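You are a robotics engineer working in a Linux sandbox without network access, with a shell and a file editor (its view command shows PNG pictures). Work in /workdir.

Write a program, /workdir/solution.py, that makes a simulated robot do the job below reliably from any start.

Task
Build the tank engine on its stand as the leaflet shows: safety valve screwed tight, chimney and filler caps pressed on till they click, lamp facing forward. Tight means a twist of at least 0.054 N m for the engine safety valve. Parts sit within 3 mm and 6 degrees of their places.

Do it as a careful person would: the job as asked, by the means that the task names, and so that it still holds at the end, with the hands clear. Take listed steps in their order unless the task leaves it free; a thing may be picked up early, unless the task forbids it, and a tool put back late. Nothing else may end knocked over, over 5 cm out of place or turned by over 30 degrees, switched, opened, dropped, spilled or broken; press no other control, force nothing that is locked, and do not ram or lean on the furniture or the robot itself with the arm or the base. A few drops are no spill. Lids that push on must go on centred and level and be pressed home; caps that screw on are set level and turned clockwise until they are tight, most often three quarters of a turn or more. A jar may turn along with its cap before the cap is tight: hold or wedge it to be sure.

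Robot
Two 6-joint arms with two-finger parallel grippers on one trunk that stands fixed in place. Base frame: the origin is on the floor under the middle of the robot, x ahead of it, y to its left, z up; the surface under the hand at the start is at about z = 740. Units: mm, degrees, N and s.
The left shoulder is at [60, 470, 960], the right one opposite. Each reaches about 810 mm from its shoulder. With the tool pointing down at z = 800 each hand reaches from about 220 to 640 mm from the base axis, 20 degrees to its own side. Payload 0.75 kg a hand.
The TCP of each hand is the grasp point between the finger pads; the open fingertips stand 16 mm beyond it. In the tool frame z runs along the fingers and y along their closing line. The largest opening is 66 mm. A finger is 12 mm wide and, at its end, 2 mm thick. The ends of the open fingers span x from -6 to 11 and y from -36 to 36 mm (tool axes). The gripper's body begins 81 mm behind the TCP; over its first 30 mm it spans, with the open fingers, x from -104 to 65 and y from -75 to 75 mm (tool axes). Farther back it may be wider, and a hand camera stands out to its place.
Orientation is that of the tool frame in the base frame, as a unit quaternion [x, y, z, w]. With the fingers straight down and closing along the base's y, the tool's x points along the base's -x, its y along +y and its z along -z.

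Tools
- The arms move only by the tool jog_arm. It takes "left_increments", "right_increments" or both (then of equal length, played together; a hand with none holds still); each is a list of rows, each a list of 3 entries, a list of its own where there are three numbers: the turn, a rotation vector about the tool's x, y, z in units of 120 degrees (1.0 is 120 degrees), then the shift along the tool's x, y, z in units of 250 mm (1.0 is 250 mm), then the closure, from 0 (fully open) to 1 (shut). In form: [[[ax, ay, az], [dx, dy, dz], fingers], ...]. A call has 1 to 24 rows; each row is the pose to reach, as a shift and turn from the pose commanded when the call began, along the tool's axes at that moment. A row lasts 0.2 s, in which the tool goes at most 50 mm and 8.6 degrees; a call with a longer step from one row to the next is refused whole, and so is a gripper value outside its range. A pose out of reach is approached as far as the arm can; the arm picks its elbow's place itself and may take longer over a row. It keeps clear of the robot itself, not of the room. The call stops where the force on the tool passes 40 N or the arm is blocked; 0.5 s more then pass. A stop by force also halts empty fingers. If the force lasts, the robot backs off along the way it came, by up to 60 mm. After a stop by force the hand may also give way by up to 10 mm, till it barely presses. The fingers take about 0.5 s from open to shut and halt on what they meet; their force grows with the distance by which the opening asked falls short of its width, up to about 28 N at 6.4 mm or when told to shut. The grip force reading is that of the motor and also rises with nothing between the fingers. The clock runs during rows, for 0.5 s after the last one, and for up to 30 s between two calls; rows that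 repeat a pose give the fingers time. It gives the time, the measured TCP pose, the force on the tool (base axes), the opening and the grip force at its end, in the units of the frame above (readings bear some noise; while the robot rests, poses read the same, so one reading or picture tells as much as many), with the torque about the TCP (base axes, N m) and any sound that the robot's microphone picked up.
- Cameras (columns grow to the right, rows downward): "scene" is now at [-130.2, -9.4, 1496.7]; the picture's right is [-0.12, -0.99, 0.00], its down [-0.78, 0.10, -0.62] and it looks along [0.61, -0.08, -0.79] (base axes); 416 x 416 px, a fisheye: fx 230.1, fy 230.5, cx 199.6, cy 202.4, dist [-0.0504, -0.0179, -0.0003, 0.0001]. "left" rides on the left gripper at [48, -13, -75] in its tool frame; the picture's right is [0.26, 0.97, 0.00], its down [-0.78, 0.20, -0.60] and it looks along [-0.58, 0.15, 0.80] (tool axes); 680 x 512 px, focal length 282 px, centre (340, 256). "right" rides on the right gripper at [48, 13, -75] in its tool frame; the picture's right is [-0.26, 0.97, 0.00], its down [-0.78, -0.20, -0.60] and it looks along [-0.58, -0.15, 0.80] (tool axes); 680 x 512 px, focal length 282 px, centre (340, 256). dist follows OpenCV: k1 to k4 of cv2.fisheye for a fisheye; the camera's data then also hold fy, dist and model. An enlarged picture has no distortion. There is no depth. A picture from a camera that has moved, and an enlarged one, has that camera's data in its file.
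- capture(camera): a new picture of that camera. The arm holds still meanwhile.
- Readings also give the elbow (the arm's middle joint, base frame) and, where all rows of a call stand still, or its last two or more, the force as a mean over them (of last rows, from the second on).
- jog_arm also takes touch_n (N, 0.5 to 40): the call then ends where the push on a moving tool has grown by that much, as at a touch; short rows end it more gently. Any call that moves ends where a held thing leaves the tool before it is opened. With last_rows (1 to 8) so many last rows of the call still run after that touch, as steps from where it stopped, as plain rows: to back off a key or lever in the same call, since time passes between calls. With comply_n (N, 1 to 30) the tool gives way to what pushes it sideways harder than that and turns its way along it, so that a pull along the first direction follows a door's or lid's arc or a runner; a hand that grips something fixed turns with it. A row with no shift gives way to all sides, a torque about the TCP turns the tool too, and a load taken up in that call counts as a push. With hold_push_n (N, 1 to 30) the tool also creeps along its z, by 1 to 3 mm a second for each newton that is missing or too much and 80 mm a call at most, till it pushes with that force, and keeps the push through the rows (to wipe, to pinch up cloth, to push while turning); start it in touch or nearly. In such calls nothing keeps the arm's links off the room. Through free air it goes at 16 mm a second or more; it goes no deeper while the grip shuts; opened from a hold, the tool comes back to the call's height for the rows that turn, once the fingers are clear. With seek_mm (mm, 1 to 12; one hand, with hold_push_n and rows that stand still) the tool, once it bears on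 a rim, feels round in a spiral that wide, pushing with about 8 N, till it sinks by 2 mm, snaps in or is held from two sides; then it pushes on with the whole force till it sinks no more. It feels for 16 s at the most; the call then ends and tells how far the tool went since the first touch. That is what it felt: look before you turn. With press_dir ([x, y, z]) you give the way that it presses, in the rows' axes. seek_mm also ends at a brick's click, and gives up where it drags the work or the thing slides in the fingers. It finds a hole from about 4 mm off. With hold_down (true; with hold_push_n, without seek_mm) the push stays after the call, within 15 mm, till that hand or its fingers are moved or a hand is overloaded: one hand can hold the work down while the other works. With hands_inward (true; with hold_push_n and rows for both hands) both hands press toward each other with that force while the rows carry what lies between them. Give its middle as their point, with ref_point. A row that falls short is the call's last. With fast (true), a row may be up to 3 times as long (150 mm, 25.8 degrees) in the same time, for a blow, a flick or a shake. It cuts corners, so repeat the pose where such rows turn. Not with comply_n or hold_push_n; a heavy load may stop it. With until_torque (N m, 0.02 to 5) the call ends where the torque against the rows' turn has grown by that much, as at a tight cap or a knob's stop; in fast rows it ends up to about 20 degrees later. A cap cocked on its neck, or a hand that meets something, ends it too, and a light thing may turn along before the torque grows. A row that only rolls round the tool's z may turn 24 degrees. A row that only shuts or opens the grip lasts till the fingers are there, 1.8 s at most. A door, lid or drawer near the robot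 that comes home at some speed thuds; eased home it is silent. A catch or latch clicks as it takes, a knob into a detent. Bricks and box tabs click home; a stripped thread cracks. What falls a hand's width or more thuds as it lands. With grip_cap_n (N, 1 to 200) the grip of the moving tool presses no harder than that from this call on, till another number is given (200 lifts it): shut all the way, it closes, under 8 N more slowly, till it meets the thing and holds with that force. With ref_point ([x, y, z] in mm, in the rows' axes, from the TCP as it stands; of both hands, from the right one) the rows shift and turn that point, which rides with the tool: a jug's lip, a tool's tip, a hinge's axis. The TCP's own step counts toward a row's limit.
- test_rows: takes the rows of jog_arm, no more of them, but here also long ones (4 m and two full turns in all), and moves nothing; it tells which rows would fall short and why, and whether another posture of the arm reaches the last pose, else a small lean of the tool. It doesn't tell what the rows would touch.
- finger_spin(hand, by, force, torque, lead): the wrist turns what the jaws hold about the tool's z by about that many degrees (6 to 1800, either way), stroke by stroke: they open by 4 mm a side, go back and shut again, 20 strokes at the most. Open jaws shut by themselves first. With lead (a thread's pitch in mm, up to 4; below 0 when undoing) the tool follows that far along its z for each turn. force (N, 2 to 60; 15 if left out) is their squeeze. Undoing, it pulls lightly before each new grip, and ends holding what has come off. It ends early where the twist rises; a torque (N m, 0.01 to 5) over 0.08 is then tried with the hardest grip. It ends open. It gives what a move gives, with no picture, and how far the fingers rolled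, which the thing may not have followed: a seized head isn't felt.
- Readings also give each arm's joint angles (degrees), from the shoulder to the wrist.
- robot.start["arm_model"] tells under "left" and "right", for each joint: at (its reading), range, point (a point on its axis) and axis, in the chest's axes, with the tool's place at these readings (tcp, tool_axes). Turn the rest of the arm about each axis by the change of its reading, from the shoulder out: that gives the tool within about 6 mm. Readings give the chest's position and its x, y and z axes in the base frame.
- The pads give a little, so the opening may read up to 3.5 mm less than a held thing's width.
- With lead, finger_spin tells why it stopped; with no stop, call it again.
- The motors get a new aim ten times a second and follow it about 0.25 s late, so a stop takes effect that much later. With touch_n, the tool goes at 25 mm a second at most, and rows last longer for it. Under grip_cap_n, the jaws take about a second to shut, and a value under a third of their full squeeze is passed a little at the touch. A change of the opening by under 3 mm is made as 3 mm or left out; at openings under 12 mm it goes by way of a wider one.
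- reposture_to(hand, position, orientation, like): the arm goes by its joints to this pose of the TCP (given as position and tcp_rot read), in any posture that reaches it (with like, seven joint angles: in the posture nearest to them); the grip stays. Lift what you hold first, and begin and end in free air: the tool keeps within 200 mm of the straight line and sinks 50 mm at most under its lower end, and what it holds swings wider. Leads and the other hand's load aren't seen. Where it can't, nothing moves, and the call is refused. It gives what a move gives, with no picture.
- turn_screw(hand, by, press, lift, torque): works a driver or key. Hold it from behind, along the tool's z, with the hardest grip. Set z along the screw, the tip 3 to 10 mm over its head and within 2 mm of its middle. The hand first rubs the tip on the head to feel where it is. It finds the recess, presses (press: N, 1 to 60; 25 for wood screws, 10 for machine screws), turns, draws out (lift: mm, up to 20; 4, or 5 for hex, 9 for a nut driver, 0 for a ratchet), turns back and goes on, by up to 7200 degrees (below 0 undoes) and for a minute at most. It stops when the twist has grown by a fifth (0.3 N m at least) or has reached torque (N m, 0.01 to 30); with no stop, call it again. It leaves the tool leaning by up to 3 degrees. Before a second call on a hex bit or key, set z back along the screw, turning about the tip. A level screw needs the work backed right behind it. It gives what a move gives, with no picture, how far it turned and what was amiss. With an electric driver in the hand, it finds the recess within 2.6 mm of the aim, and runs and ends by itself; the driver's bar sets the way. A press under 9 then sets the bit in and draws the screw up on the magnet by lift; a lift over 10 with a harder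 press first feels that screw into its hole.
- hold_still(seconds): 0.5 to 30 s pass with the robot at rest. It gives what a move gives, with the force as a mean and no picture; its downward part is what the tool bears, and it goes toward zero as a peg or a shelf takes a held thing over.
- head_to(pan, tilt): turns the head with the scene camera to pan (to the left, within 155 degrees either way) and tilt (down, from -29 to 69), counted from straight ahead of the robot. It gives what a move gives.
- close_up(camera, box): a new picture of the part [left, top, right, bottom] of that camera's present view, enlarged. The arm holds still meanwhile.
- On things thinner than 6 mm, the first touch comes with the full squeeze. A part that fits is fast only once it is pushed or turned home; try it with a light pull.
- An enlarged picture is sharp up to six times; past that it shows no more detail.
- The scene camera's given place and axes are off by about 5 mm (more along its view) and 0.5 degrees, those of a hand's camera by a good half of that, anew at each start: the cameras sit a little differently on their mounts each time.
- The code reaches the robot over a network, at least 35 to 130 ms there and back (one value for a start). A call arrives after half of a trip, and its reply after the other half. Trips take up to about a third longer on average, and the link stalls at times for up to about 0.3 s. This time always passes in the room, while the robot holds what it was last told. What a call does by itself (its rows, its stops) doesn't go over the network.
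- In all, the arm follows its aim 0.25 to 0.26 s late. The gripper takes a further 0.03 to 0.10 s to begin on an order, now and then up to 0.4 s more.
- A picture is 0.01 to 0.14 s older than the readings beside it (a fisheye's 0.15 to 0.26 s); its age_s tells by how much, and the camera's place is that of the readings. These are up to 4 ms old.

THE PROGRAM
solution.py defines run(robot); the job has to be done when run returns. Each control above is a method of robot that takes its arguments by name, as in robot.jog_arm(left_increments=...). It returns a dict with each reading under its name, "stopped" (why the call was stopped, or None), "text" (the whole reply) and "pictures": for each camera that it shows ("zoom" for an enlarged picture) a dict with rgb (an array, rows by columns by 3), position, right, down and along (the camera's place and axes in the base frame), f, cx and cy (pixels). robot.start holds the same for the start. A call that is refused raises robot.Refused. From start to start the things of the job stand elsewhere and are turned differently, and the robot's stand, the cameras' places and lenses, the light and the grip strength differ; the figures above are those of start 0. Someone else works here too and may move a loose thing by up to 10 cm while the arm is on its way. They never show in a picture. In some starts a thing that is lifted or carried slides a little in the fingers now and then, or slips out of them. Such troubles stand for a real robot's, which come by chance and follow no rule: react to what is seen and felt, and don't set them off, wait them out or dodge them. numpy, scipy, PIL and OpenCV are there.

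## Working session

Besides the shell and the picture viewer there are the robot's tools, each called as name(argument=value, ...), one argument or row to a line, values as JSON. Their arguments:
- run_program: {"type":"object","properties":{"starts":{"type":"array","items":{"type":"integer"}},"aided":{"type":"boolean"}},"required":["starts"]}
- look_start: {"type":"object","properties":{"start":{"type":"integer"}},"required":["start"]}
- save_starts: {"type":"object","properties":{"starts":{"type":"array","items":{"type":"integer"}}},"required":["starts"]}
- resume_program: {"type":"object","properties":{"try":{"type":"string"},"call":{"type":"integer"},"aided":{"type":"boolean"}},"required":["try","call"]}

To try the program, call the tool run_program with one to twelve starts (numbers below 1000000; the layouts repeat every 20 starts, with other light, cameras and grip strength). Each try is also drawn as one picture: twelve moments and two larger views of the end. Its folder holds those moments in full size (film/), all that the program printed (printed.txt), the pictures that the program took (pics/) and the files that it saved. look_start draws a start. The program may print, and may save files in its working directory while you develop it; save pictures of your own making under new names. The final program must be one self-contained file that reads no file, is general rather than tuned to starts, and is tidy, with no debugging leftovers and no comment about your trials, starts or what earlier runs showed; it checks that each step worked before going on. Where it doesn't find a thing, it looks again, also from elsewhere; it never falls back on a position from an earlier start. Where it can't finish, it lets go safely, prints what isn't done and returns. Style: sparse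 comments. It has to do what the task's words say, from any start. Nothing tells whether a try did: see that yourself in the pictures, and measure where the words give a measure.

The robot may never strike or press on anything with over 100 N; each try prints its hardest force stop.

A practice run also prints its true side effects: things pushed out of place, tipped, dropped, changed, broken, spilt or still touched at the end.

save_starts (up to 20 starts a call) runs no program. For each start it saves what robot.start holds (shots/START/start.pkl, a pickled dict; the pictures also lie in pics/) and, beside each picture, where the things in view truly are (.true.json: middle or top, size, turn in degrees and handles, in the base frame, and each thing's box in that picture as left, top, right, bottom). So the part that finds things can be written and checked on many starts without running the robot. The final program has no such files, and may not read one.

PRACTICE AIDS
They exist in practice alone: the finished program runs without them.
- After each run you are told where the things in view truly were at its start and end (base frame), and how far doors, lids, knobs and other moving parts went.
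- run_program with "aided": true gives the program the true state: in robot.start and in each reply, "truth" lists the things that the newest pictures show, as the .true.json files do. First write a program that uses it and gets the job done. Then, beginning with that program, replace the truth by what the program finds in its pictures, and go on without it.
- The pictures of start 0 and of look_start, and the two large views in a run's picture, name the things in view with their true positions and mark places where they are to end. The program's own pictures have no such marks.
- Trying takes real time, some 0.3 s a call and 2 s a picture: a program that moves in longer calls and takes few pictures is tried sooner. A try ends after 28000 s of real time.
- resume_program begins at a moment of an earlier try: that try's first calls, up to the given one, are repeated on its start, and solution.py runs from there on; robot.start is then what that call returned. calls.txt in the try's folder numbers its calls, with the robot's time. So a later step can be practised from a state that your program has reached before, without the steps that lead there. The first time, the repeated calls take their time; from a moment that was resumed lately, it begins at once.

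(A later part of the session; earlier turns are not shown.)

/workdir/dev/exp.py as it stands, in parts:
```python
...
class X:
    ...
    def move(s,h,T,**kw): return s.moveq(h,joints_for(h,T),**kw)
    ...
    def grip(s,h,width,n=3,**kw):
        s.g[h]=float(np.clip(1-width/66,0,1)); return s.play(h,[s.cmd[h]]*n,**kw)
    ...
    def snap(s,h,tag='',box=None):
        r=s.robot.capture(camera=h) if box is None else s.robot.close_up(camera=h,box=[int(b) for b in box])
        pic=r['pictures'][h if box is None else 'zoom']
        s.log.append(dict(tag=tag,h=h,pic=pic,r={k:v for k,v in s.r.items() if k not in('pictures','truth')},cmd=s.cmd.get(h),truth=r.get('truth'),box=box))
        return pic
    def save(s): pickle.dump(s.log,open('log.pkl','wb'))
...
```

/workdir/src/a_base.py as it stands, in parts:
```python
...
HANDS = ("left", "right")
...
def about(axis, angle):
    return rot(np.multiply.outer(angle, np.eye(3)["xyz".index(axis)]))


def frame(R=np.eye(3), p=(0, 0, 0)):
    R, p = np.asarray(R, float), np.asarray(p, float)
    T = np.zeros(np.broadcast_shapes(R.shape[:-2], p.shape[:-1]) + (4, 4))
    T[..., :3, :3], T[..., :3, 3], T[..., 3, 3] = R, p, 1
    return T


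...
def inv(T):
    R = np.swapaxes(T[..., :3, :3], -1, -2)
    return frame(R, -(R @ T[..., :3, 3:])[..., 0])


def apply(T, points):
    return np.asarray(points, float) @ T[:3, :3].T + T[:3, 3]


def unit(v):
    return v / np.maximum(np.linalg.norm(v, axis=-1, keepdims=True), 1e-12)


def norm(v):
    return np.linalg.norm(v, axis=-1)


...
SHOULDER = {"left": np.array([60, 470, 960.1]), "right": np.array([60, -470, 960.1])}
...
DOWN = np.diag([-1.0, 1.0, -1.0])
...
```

View /workdir/v/b.png

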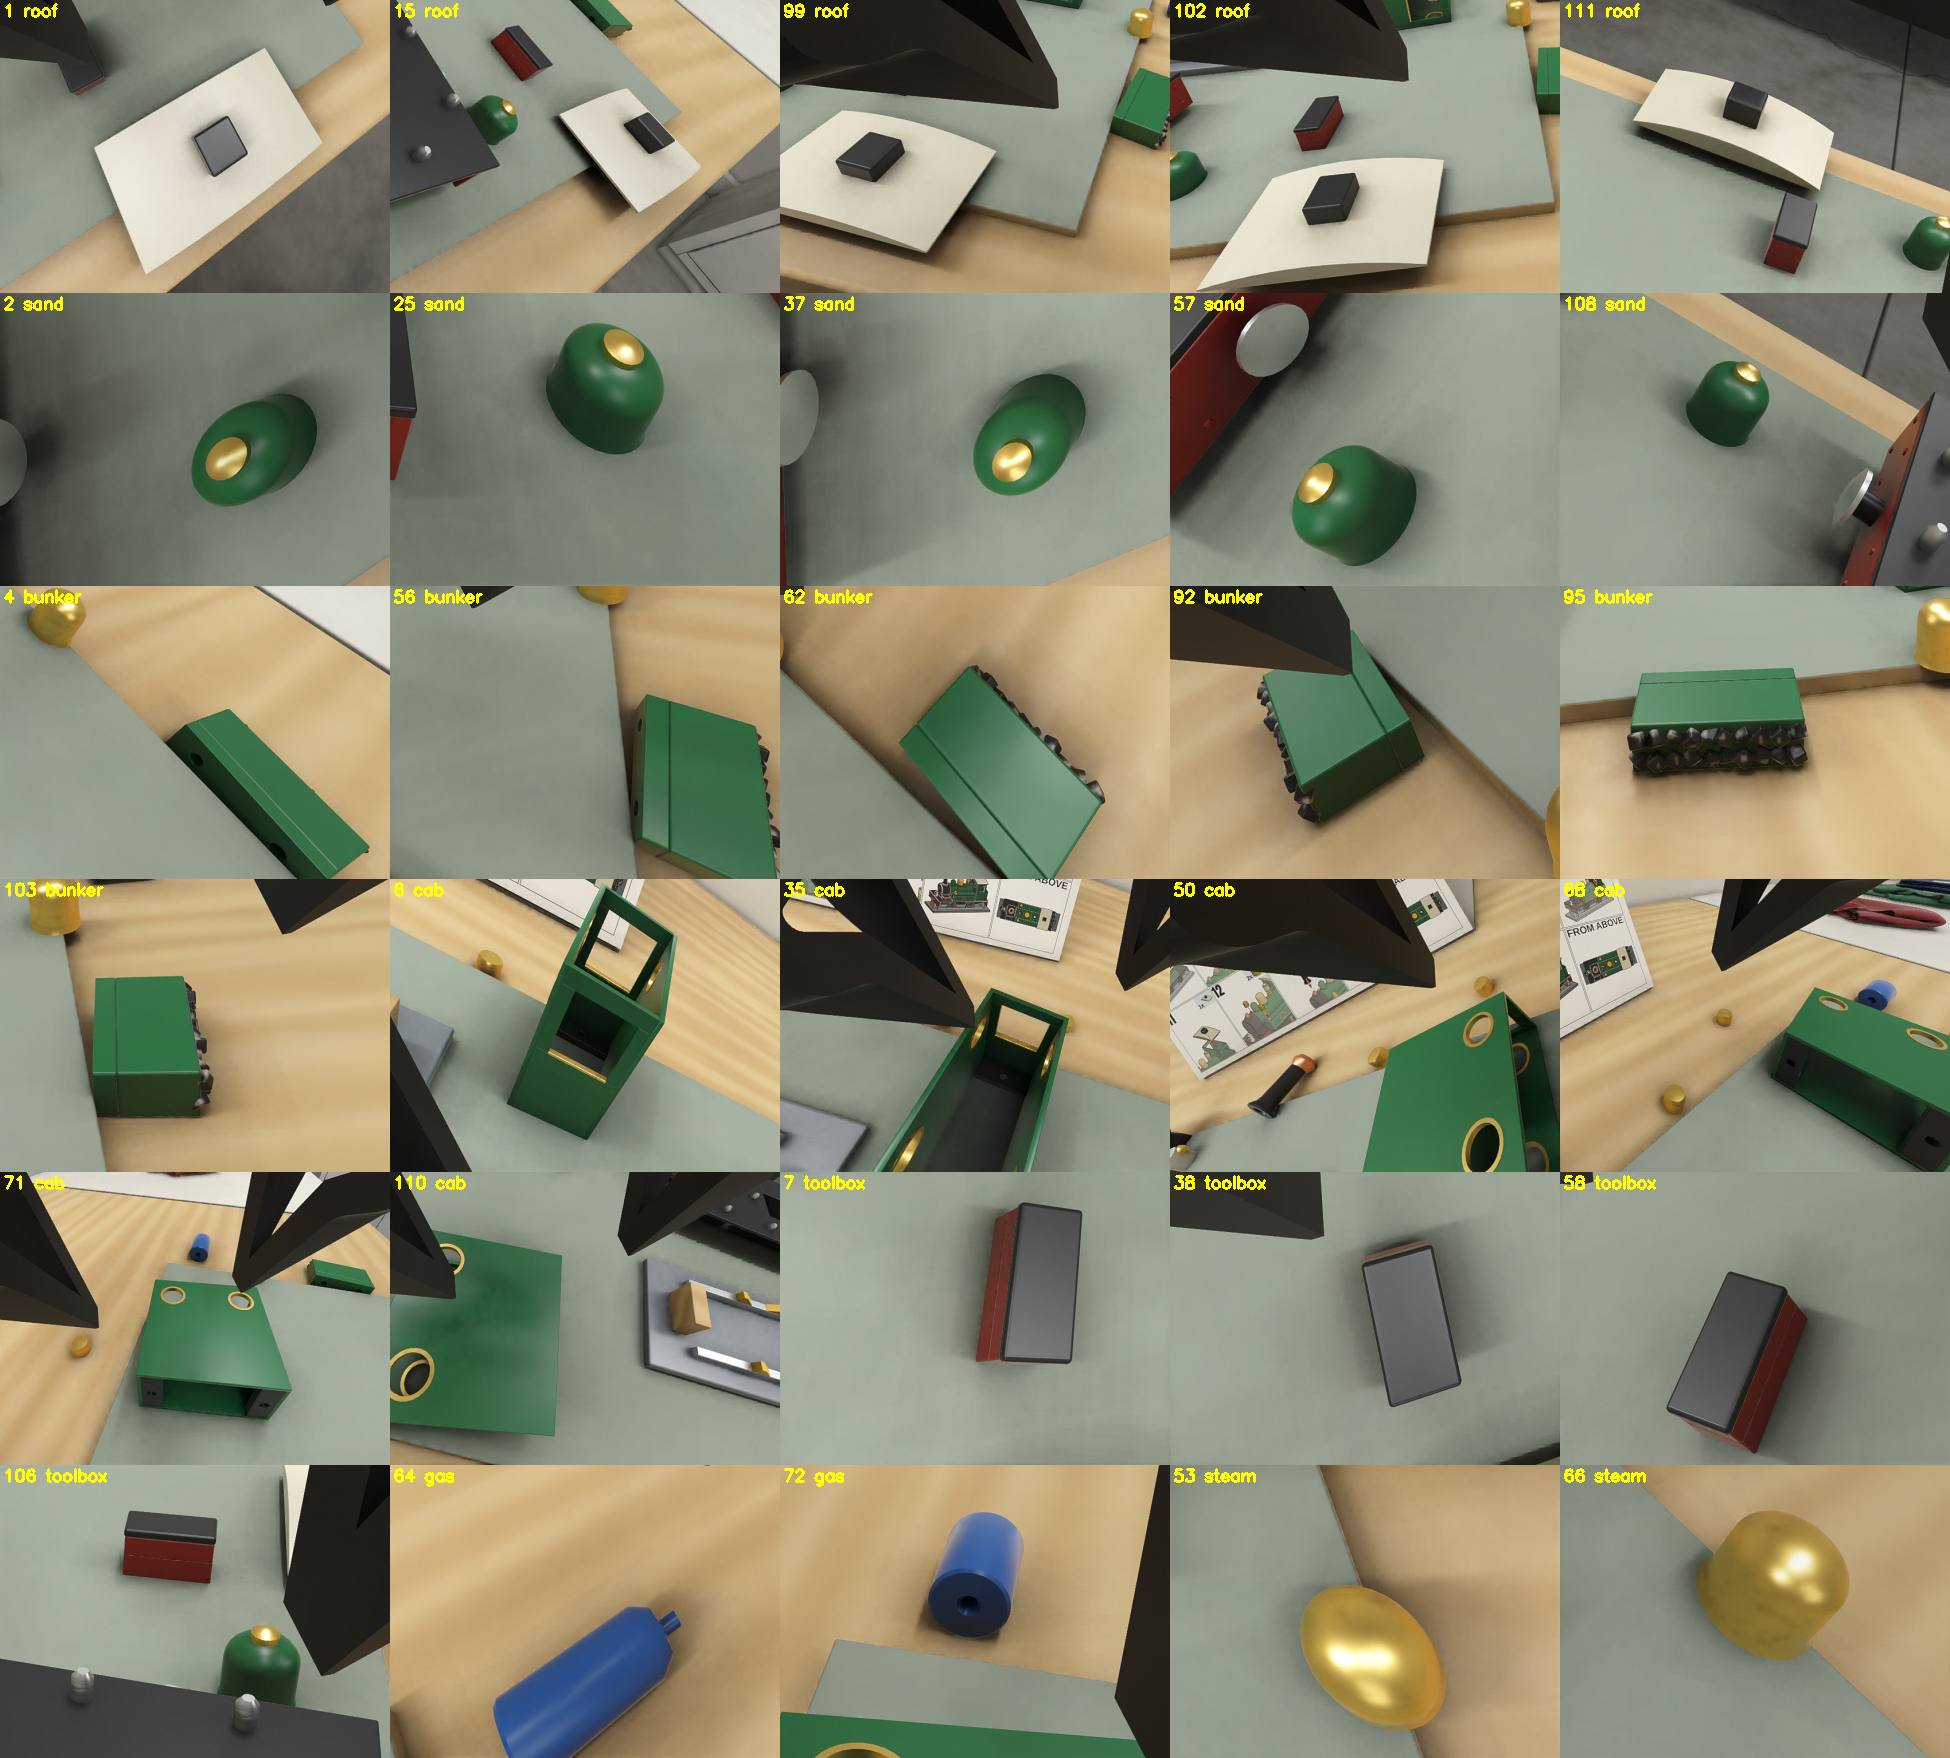

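View /workdir/v/a.png

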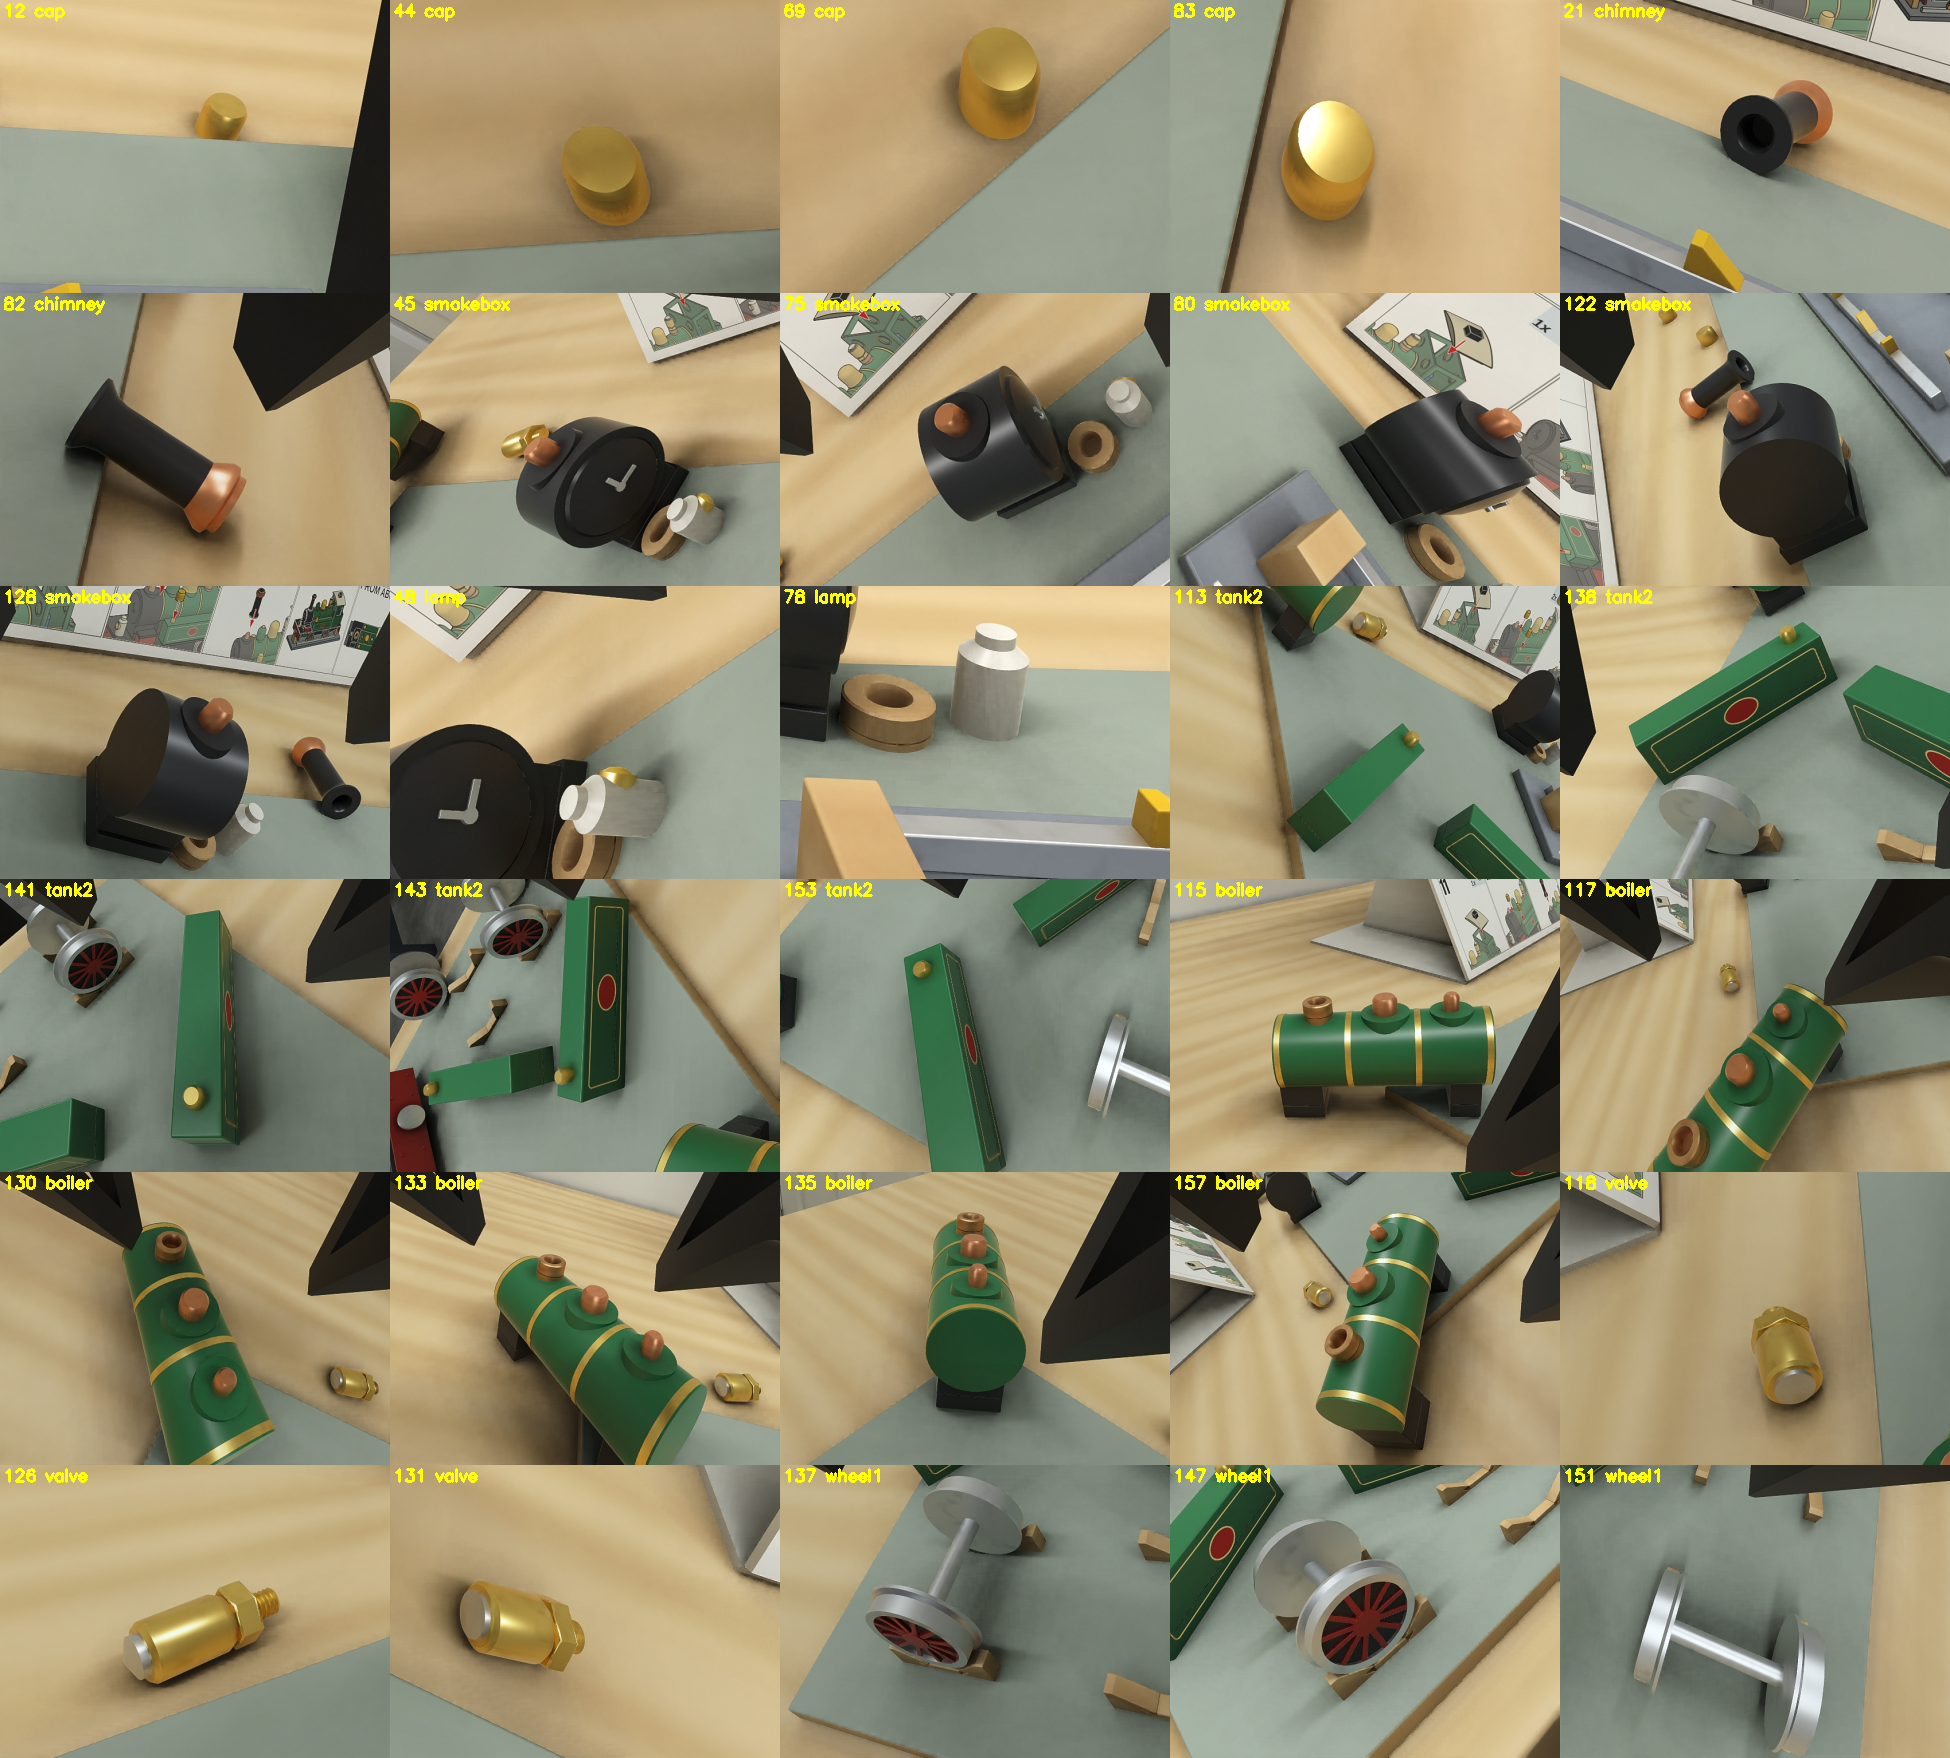

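```bash
cd /workdir && cat > /tmp/a.py <<'E'
import json,glob,sys
sys.path.insert(0,'src')
from a_base import *
for s in range(20):
    T={}
    for f in glob.glob(f'shots/{s}/pics/*.true.json'):
        d=json.load(open(f))
        for t in (d if isinstance(d,list) else d.get('things',d)):
            T.setdefault(t['name'],t) if isinstance(t,dict) else None
    if s==0: print(list(T)); print(T[list(T)[0]])
    st=[t for n,t in T.items() if 'stand' in n]
    if st:
        p=np.array(st[0].get('middle',st[0].get('position')),float)
        v=np.array([p[0],p[1]-27,890.+200])
        print(s,p,[round(norm(v-SHOULDER[h])) for h in HANDS])
    else: print(s,'-')
E
python3 /tmp/a.py; head -c 600 shots/0/pics/000_scene.true.json; nproc; uptime
```

```text
['wheelset', 'engine chassis', 'side tank', 'smokebox', 'engine boiler', 'gas tank', 'engine cab', 'coal bunker', 'cab roof', 'steam dome', 'sand dome', 'head lamp', 'footplate toolbox', 'engine safety valve']
{'name': 'wheelset', 'centre': [385.0, 136.0, 771.0], 'size': [42.0, 57.0, 42.0], 'yaw': -90.0, 'tilt': 3, 'foot_top_z': [749.0, 793.0], 'box': [143, 206, 153, 223]}
0 -
1 -
2 -
3 -
4 -
5 -
6 -
7 -
8 -
9 -
10 -
11 -
12 -
13 -
14 -
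15 -
16 -
17 -
18 -
19 -
{"time_s": 0.0, "things": [{"name": "wheelset", "centre": [385.0, 136.0, 771.0], "size": [42.0, 57.0, 42.0], "yaw": -90.0, "tilt": 3, "foot_top_z": [749.0, 793.0], "box": [143, 206, 153, 223]}, {"name": "wheelset", "centre": [321.0, -2.0, 765.0], "size": [42.0, 57.0, 42.0], "yaw": -65.0, "tilt": 13, "foot_top_z": [738.0, 792.0], "box": [176, 218, 191, 235]}, {"name": "engine chassis", "centre": [400.0, -178.0, 770.0], "size": [260.0, 92.0, 42.0], "yaw": -94.0, "tilt": 0, "foot_top_z": [749.0, 791.0], "box": [194, 193, 258, 216]}, {"name": "side tank", "centre": [449.0, 44.0, 767.0], "size": [12
 21:55:50 up 38 min,  0 users,  load average: 0.12, 0.09, 0.06
```

```bash
cd /workdir && cat > /tmp/a.py <<'E'
import json,glob,sys
sys.path.insert(0,'src')
from a_base import *
for s in range(20):
    d=json.load(open(f'shots/{s}/pics/000_scene.true.json'))['things']
    c=[t for t in d if 'chassis' in t['name']][0]
    p=np.array(c['centre'])+[130,-2,0]
    v=np.array([p[0],p[1]-27,890.+200])
    print(s,p[:2],c['yaw'],c['tilt'],[round(norm(v-SHOULDER[h])) for h in HANDS],' '.join('%s:%d(%d,%d)'%(t['name'].split()[-1][:5]+t['name'][:2],t['tilt'],*t['centre'][:2]) for t in d if t['tilt']>20 and 'wheel' not in t['name']))
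E
python3 /tmp/a.py
cat > solution.py <<'E'
import sys; sys.path.insert(0,'/workdir/dev')
from exp import *
def run(robot):
    x=X(robot); t0=time.time(); print('wall',t0)
    for h,s in (('left',1),('right',-1)):
        x.move(h,frame(about('z',-s*20)@DOWN,[400,s*470,1030]),hold=3,zmin=980)
    r=robot.capture(camera='scene'); pic=r['pictures']['scene']; print({k:v for k,v in pic.items() if k!='rgb'})
    x.log.append(dict(tag='scene',h='scene',pic=pic,truth=r.get('truth'),r={k:v for k,v in x.r.items() if k not in('pictures','truth')}))
    C=frame(np.array([pic[k] for k in('right','down','along')]).T,pic['position'])
    for px in (370,640):
        for py in (-580,-360,-140,80,300,500):
            c=apply(inv(C),[px,py,755]); th=np.arctan2(norm(c[:2]),c[2]); uv=unit(c[:2])*th*(1-.05*th**2)*pic['f']+[pic['cx'],pic['cy']]
            p=x.snap('scene','tile',[uv[0]-35,uv[1]-35,uv[0]+35,uv[1]+35])
    print({k:v for k,v in p.items() if k!='rgb'})
    for h,s in (('left',1),('right',-1)):
        for p,yaw,tilt in (([400,470,1030],20,0),([400,300,960],10,0),([380,120,960],25,-10),([520,250,940],20,-5),([330,330,900],70,0)):
            x.move(h,frame(about('z',-s*yaw)@about('y',tilt)@DOWN,np.array(p)*[1,s,1]),hold=3,zmin=900)
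            x.snap(h,'base'); x.snap(h,'far',[170,0,510,256])
        x.move(h,frame(about('z',-s*20)@DOWN,[400,s*470,1030]),hold=1,zmin=980)
    for w in (66,40,20,8,0):
        x.grip('right',w,4); x.grip('left',w,4); print(x.r['right_width'],x.r['right_grip_force']); x.snap('right','w%d'%w); x.snap('left','w%d'%w)
    x.save(); print('wall',time.time(),x.r['time_s'])
E
```

```text
0 [ 530. -180.] -94.0 0 [834, 554] tankga:90(602,-607) bunkeco:90(429,-582) valveen:90(665,92)
1 [530. -80.] -94.0 0 [755, 608] valveen:90(654,124) chimnen:87(626,-334)
2 [530.  20.] -94.0 0 [682, 672] tankga:90(685,-333) domest:23(463,-375) valveen:90(653,316)
3 [465.  31.] 90.0 15 [631, 637] domesa:129(297,-174) valveen:90(569,152) chimnen:87(696,-140)
4 [ 443. -118.] 97.0 0 [736, 519] smokesm:77(624,25) valveen:90(609,-255) chimnen:87(618,-120)
5 [480.  70.] -94.0 0 [613, 676] boileen:81(635,451) domesa:129(374,-337) valveen:58(601,297)
6 [480.  20.] -94.0 0 [649, 638] smokesm:81(640,195) toolbfo:89(303,-380) chimnen:87(527,-190)
7 [517. -18.] -94.0 0 [701, 637] smokesm:90(685,129) domesa:28(316,-295) toolbfo:89(309,-242) valveen:90(540,216)
8 [480. -30.] -94.0 0 [686, 603] tankga:90(491,-447) domest:22(264,-209)
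9 [530. -80.] -94.0 0 [755, 608] valveen:90(582,277)
10 [480. -30.] -94.0 0 [686, 603] valveen:90(602,180)
11 [530.  20.] -94.0 0 [682, 672] valveen:90(665,178)
12 [530.  20.] -94.0 0 [682, 672] valveen:90(609,146)
13 [480.  70.] -94.0 0 [613, 676] smokesm:86(635,293) tankga:90(522,-357) bunkeco:90(250,-284) domest:23(264,-195) valveen:103(534,461) chimnen:87(613,58)
14 [ 530. -180.] -94.0 0 [834, 554] domest:23(356,-575) valveen:90(564,123) chimnen:87(660,-159)
15 [480. -30.] -94.0 0 [686, 603] valveen:90(572,142)
16 [530. -80.] -94.0 0 [755, 608] caben:63(689,-143) valveen:90(622,-219)
17 [530. -80.] -94.0 0 [755, 608] toolbfo:21(456,-471) valveen:90(669,84)
18 [ 480. -130.] -94.0 0 [766, 540] valveen:90(618,-245)
19 [480.  70.] -94.0 0 [613, 676] caben:90(520,-373) valveen:90(608,85)
```

run_program(
  starts=[1,2,3,4],
  aided=true,
)

```text
start 1: the program ran to its end; ended at 48 s after 67 calls; force stops 0; side effects: none; picture: runs/010_start1/film.png
truly, at the start (base frame, mm): wheelset middle [514.0, 319.0, 765.0], turned 177.0 degrees; wheelset middle [327.0, 317.0, 765.0], turned -139.0 degrees; engine chassis middle [400.0, -78.0, 770.0], turned -94.0 degrees; side tank middle [460.0, 195.0, 767.0], turned -90.0 degrees; side tank middle [387.0, 158.0, 767.0], turned -102.0 degrees; smokebox middle [678.0, 195.0, 775.0], turned 42.0 degrees; engine boiler middle [590.0, 220.0, 782.0], turned -94.0 degrees; gas tank middle [563.0, -382.0, 773.0], turned -79.0 degrees; engine cab middle [774.0, -395.0, 782.0], turned -29.0 degrees; coal bunker middle [373.0, -277.0, 767.0], turned 178.0 degrees; cab roof middle [388.0, -466.0, 760.0], turned 56.0 degrees; steam dome middle [513.0, -330.0, 762.0], turned 101.0 degrees; sand dome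 middle [477.0, -417.0, 760.0], turned 172.0 degrees; footplate toolbox middle [376.0, -362.0, 758.0], turned -162.0 degrees; engine safety valve middle [654.0, 124.0, 748.0], turned 3.0 degrees; engine chimney middle [626.0, -334.0, 759.0], turned 116.0 degrees
truly, at the end (base frame, mm): wheelset middle [514.0, 319.0, 765.0], turned 177.0 degrees; wheelset middle [327.0, 317.0, 765.0], turned -139.0 degrees; engine chassis middle [400.0, -78.0, 770.0], turned -94.0 degrees; side tank middle [460.0, 195.0, 767.0], turned -90.0 degrees; side tank middle [387.0, 158.0, 767.0], turned -102.0 degrees; smokebox middle [678.0, 195.0, 775.0], turned 42.0 degrees; engine boiler middle [590.0, 220.0, 782.0], turned -94.0 degrees; gas tank middle [563.0, -382.0, 773.0], turned -79.0 degrees; engine cab middle [774.0, -395.0, 782.0], turned -29.0 degrees; coal bunker middle [373.0, -277.0, 767.0], turned 178.0 degrees; cab roof middle [388.0, -466.0, 760.0], turned 56.0 degrees; steam dome middle [513.0, -330.0, 762.0], turned 101.0 degrees; sand dome middle [477.0, -417.0, 760.0], turned 172.0 degrees; footplate toolbox middle [376.0, -362.0, 758.0], turned -162.0 degrees; engine safety valve middle [654.0, 124.0, 748.0], turned 3.0 degrees; filler cap middle [609.0, -142.0, 755.0], turned -22.0 degrees
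wall 1798149405.0050745
{'position': array([-133.9,   -7.7, 1491.9]), 'right': array([-0.1 , -0.99,  0.  ]), 'down': array([-0.82,  0.09, -0.56]), 'along': array([ 0.56, -0.06, -0.83]), 'f': 230.1, 'cx': 199.6, 'cy': 202.4, 'fy': 230.5, 'dist': array([-0.05, -0.02, -0.  ,  0.  ]), 'model': 'fisheye', 'age_s': 0.16}
{'position': array([-133.9,   -7.7, 1491.9]), 'right': array([-0.1 , -0.99,  0.  ]), 'down': array([-0.82,  0.09, -0.56]), 'along': array([ 0.56, -0.06, -0.83]), 'f': 862.1, 'cx': 746.1, 'cy': 379.5, 'age_s': 0.16}
65.9 0.0
40.0 0.1
20.0 0.1
8.0 0.0
0.0 18.4
wall 1798149474.8660526 47.9

start 2: the program ran to its end; ended at 53 s after 67 calls; force stops 0; side effects: none; picture: runs/010_start2/film.png
truly, at the start (base frame, mm): wheelset middle [397.0, 268.0, 770.0], turned 169.0 degrees; wheelset middle [325.0, 411.0, 765.0], turned -165.0 degrees; engine chassis middle [400.0, 22.0, 770.0], turned -94.0 degrees; side tank middle [516.0, 233.0, 767.0], turned -134.0 degrees; side tank middle [451.0, 408.0, 765.0], turned 21.0 degrees; smokebox middle [608.0, 254.0, 784.0], turned 56.0 degrees; engine boiler middle [623.0, 389.0, 779.0], turned 22.0 degrees; gas tank middle [685.0, -333.0, 753.0], turned -92.0 degrees; engine cab middle [574.0, -173.0, 791.0], turned -79.0 degrees; coal bunker middle [386.0, -376.0, 764.0], turned 147.0 degrees; cab roof middle [347.0, -259.0, 761.0], turned 97.0 degrees; steam dome middle [463.0, -375.0, 757.0], turned -23.0 degrees; sand dome middle [528.0, -358.0, 760.0], turned 160.0 degrees; head lamp middle [650.0, -141.0, 752.0], turned 139.0 degrees; footplate toolbox middle [495.0, -306.0, 758.0], turned -167.0 degrees; engine safety valve middle [653.0, 316.0, 748.0], turned 177.0 degrees
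truly, at the end (base frame, mm): wheelset middle [397.0, 268.0, 770.0], turned 169.0 degrees; wheelset middle [325.0, 411.0, 765.0], turned -165.0 degrees; engine chassis middle [400.0, 22.0, 770.0], turned -94.0 degrees; side tank middle [516.0, 233.0, 767.0], turned -134.0 degrees; side tank middle [451.0, 408.0, 765.0], turned 21.0 degrees; smokebox middle [608.0, 254.0, 784.0], turned 56.0 degrees; engine boiler middle [623.0, 389.0, 779.0], turned 22.0 degrees; engine cab middle [574.0, -173.0, 791.0], turned -79.0 degrees; coal bunker middle [386.0, -376.0, 764.0], turned 147.0 degrees; cab roof middle [347.0, -259.0, 761.0], turned 97.0 degrees; steam dome middle [463.0, -375.0, 757.0], turned -23.0 degrees; sand dome middle [528.0, -358.0, 760.0], turned 160.0 degrees; head lamp middle [650.0, -141.0, 752.0], turned 139.0 degrees; footplate toolbox middle [495.0, -306.0, 758.0], turned -167.0 degrees; filler cap middle [630.0, 166.0, 755.0], turned -164.0 degrees
wall 1798149405.2333062
{'position': array([-138.9,   -3.2, 1486.2]), 'right': array([-0.05, -1.  ,  0.  ]), 'down': array([-0.87,  0.04, -0.5 ]), 'along': array([ 0.5 , -0.02, -0.87]), 'f': 230.1, 'cx': 199.6, 'cy': 202.4, 'fy': 230.5, 'dist': array([-0.05, -0.02, -0.  ,  0.  ]), 'model': 'fisheye', 'age_s': 0.199}
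{'position': array([-138.9,   -3.2, 1486.2]), 'right': array([-0.05, -1.  ,  0.  ]), 'down': array([-0.87,  0.04, -0.5 ]), 'along': array([ 0.5 , -0.02, -0.87]), 'f': 853.6, 'cx': 705.8, 'cy': 485.2, 'age_s': 0.179}
65.9 0.0
40.0 0.0
19.8 0.1
8.0 0.0
0.0 25.9
wall 1798149480.0399303 53.0

start 3: the program ran to its end; ended at 52 s after 67 calls; force stops 0; side effects: none; picture: runs/010_start3/film.png
truly, at the start (base frame, mm): wheelset middle [403.0, 310.0, 770.0], turned -47.0 degrees; wheelset middle [431.0, 20.0, 770.0], turned -8.0 degrees; engine chassis middle [335.0, 33.0, 765.0], turned 90.0 degrees; side tank middle [389.0, 253.0, 767.0], turned -179.0 degrees; side tank middle [495.0, 339.0, 767.0], turned 99.0 degrees; smokebox middle [695.0, 267.0, 775.0], turned 122.0 degrees; engine boiler middle [590.0, 270.0, 782.0], turned -94.0 degrees; gas tank middle [665.0, -236.0, 764.0], turned 61.0 degrees; engine cab middle [588.0, -259.0, 791.0], turned 157.0 degrees; coal bunker middle [476.0, -215.0, 767.0], turned -10.0 degrees; cab roof middle [354.0, -387.0, 761.0], turned -143.0 degrees; steam dome middle [315.0, -272.0, 753.0], turned -30.0 degrees; sand dome middle [297.0, -174.0, 750.0], turned 68.0 degrees; footplate toolbox middle [417.0, -139.0, 758.0], turned -179.0 degrees; engine safety valve middle [569.0, 152.0, 757.0], turned -20.0 degrees; engine chimney middle [696.0, -140.0, 750.0], turned 107.0 degrees
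truly, at the end (base frame, mm): wheelset middle [403.0, 310.0, 770.0], turned -47.0 degrees; wheelset middle [431.0, 20.0, 770.0], turned -8.0 degrees; engine chassis middle [335.0, 33.0, 765.0], turned 90.0 degrees; side tank middle [389.0, 253.0, 767.0], turned -179.0 degrees; side tank middle [495.0, 339.0, 767.0], turned 99.0 degrees; smokebox middle [695.0, 267.0, 775.0], turned 122.0 degrees; engine boiler middle [590.0, 270.0, 782.0], turned -94.0 degrees; engine cab middle [588.0, -259.0, 791.0], turned 157.0 degrees; coal bunker middle [476.0, -215.0, 767.0], turned -10.0 degrees; cab roof middle [354.0, -387.0, 761.0], turned -143.0 degrees; steam dome middle [315.0, -272.0, 753.0], turned -30.0 degrees; sand dome middle [297.0, -174.0, 750.0], turned 68.0 degrees; head lamp middle [624.0, 51.0, 761.0], turned -95.0 degrees; footplate toolbox middle [417.0, -139.0, 758.0], turned -179.0 degrees; engine safety valve middle [569.0, 152.0, 757.0], turned -20.0 degrees; engine chimney middle [696.0, -140.0, 750.0], turned 107.0 degrees
wall 1798149405.000816
{'position': array([-119.7,    9.4, 1514. ]), 'right': array([ 0.11, -0.99,  0.  ]), 'down': array([-0.64, -0.07, -0.77]), 'along': array([ 0.76,  0.08, -0.64]), 'f': 230.1, 'cx': 199.6, 'cy': 202.4, 'fy': 230.5, 'dist': array([-0.05, -0.02, -0.  ,  0.  ]), 'model': 'fisheye', 'age_s': 0.228}
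{'position': array([-119.7,    9.4, 1514. ]), 'right': array([ 0.11, -0.99,  0.  ]), 'down': array([-0.64, -0.07, -0.77]), 'along': array([ 0.76,  0.08, -0.64]), 'f': 1128.4, 'cx': 642.8, 'cy': 142.2, 'age_s': 0.226}
66.0 0.1
40.0 0.0
20.0 0.0
8.0 0.2
0.0 26.0
wall 1798149479.2199738 51.5

start 4: the program crashed; ended at 7 s after 10 calls; force stops 0; side effects: none; picture: runs/010_start4/film.png
truly, at the start (base frame, mm): wheelset middle [351.0, 159.0, 770.0], turned -145.0 degrees; wheelset middle [484.0, 224.0, 770.0], turned 176.0 degrees; engine chassis middle [313.0, -116.0, 770.0], turned 97.0 degrees; side tank middle [468.0, 81.0, 767.0], turned -171.0 degrees; side tank middle [375.0, 249.0, 767.0], turned -167.0 degrees; smokebox middle [624.0, 25.0, 765.0], turned -83.0 degrees; engine boiler middle [585.0, 233.0, 779.0], turned -15.0 degrees; gas tank middle [509.0, -487.0, 773.0], turned -82.0 degrees; engine cab middle [713.0, -422.0, 782.0], turned 37.0 degrees; coal bunker middle [400.0, -310.0, 767.0], turned 100.0 degrees; cab roof middle [301.0, -395.0, 761.0], turned 146.0 degrees; steam dome middle [444.0, -449.0, 762.0], turned -152.0 degrees; sand dome middle [388.0, -377.0, 760.0], turned 48.0 degrees; footplate toolbox middle [406.0, -189.0, 758.0], turned 109.0 degrees; engine safety valve middle [609.0, -255.0, 748.0], turned 162.0 degrees; engine chimney middle [618.0, -120.0, 750.0], turned -59.0 degrees
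truly, at the end (base frame, mm): wheelset middle [351.0, 159.0, 770.0], turned -145.0 degrees; wheelset middle [484.0, 224.0, 770.0], turned 176.0 degrees; engine chassis middle [313.0, -116.0, 770.0], turned 97.0 degrees; side tank middle [468.0, 81.0, 767.0], turned -171.0 degrees; side tank middle [375.0, 249.0, 767.0], turned -167.0 degrees; smokebox middle [624.0, 25.0, 765.0], turned -83.0 degrees; engine boiler middle [585.0, 233.0, 779.0], turned -15.0 degrees; gas tank middle [509.0, -487.0, 773.0], turned -82.0 degrees; engine cab middle [713.0, -422.0, 782.0], turned 37.0 degrees; coal bunker middle [400.0, -310.0, 767.0], turned 100.0 degrees; cab roof middle [301.0, -395.0, 761.0], turned 146.0 degrees; steam dome middle [444.0, -449.0, 762.0], turned -152.0 degrees; sand dome middle [388.0, -377.0, 760.0], turned 48.0 degrees; head lamp middle [555.0, -531.0, 747.0], turned 180.0 degrees; footplate toolbox middle [406.0, -189.0, 758.0], turned 109.0 degrees; engine chimney middle [618.0, -120.0, 750.0], turned -59.0 degrees
wall 1798149406.6205845
{'position': array([-149.3,  -34.3, 1485.2]), 'right': array([-0.51, -0.86,  0.  ]), 'down': array([-0.75,  0.45, -0.48]), 'along': array([ 0.42, -0.25, -0.88]), 'f': 230.1, 'cx': 199.6, 'cy': 202.4, 'fy': 230.5, 'dist': array([-0.05, -0.02, -0.  ,  0.  ]), 'model': 'fisheye', 'age_s': 0.155}
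Traceback (most recent call last):
  File "solution.py", line 13, in run
    p=x.snap('scene','tile',[uv[0]-35,uv[1]-35,uv[0]+35,uv[1]+35])
  File "/workdir/dev/exp.py", line 31, in snap
    r=s.robot.capture(camera=h) if box is None else s.robot.close_up(camera=h,box=[int(b) for b in box])
                                                    ~~~~~~~~~~~~~~~~^^^^^^^^^^^^^^^^^^^^^^^^^^^^^^^^^^^^
Refused: -8 is not a number from 0 to 416
```

```bash
cd /workdir; grep wall runs/01*/printed.txt
```

```text
runs/010_start1/printed.txt:wall 1798149405.0050745
runs/010_start1/printed.txt:wall 1798149474.8660526 47.9
runs/010_start2/printed.txt:wall 1798149405.2333062
runs/010_start2/printed.txt:wall 1798149480.0399303 53.0
runs/010_start3/printed.txt:wall 1798149405.000816
runs/010_start3/printed.txt:wall 1798149479.2199738 51.5
runs/010_start4/printed.txt:wall 1798149406.6205845
```

```bash
cd /workdir && sed -i "s/    r=robot.capture(camera='scene');/    x.r=robot.head_to(pan=0,tilt=50); r=robot.capture(camera='scene');/; s/; print({k:v for k,v in pic.items() if k!='rgb'})//; s/^    print({k:v for k,v in p.items.*//; s/ print(x.r\['right_width'\],x.r\['right_grip_force'\]);//" solution.py && cat solution.py | head -12; (sleep 60; uptime; free -m; ps aux | grep -c robot_link; ps aux --sort=-rss | head -5) > /tmp/load.txt 2>&1 &
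```

```text
import sys; sys.path.insert(0,'/workdir/dev')
from exp import *
def run(robot):
    x=X(robot); t0=time.time(); print('wall',t0)
    for h,s in (('left',1),('right',-1)):
        x.move(h,frame(about('z',-s*20)@DOWN,[400,s*470,1030]),hold=3,zmin=980)
    x.r=robot.head_to(pan=0,tilt=50); r=robot.capture(camera='scene'); pic=r['pictures']['scene']
    x.log.append(dict(tag='scene',h='scene',pic=pic,truth=r.get('truth'),r={k:v for k,v in x.r.items() if k not in('pictures','truth')}))
    C=frame(np.array([pic[k] for k in('right','down','along')]).T,pic['position'])
    for px in (370,640):
        for py in (-580,-360,-140,80,300,500):
            c=apply(inv(C),[px,py,755]); th=np.arctan2(norm(c[:2]),c[2]); uv=unit(c[:2])*th*(1-.05*th**2)*pic['f']+[pic['cx'],pic['cy']]
```

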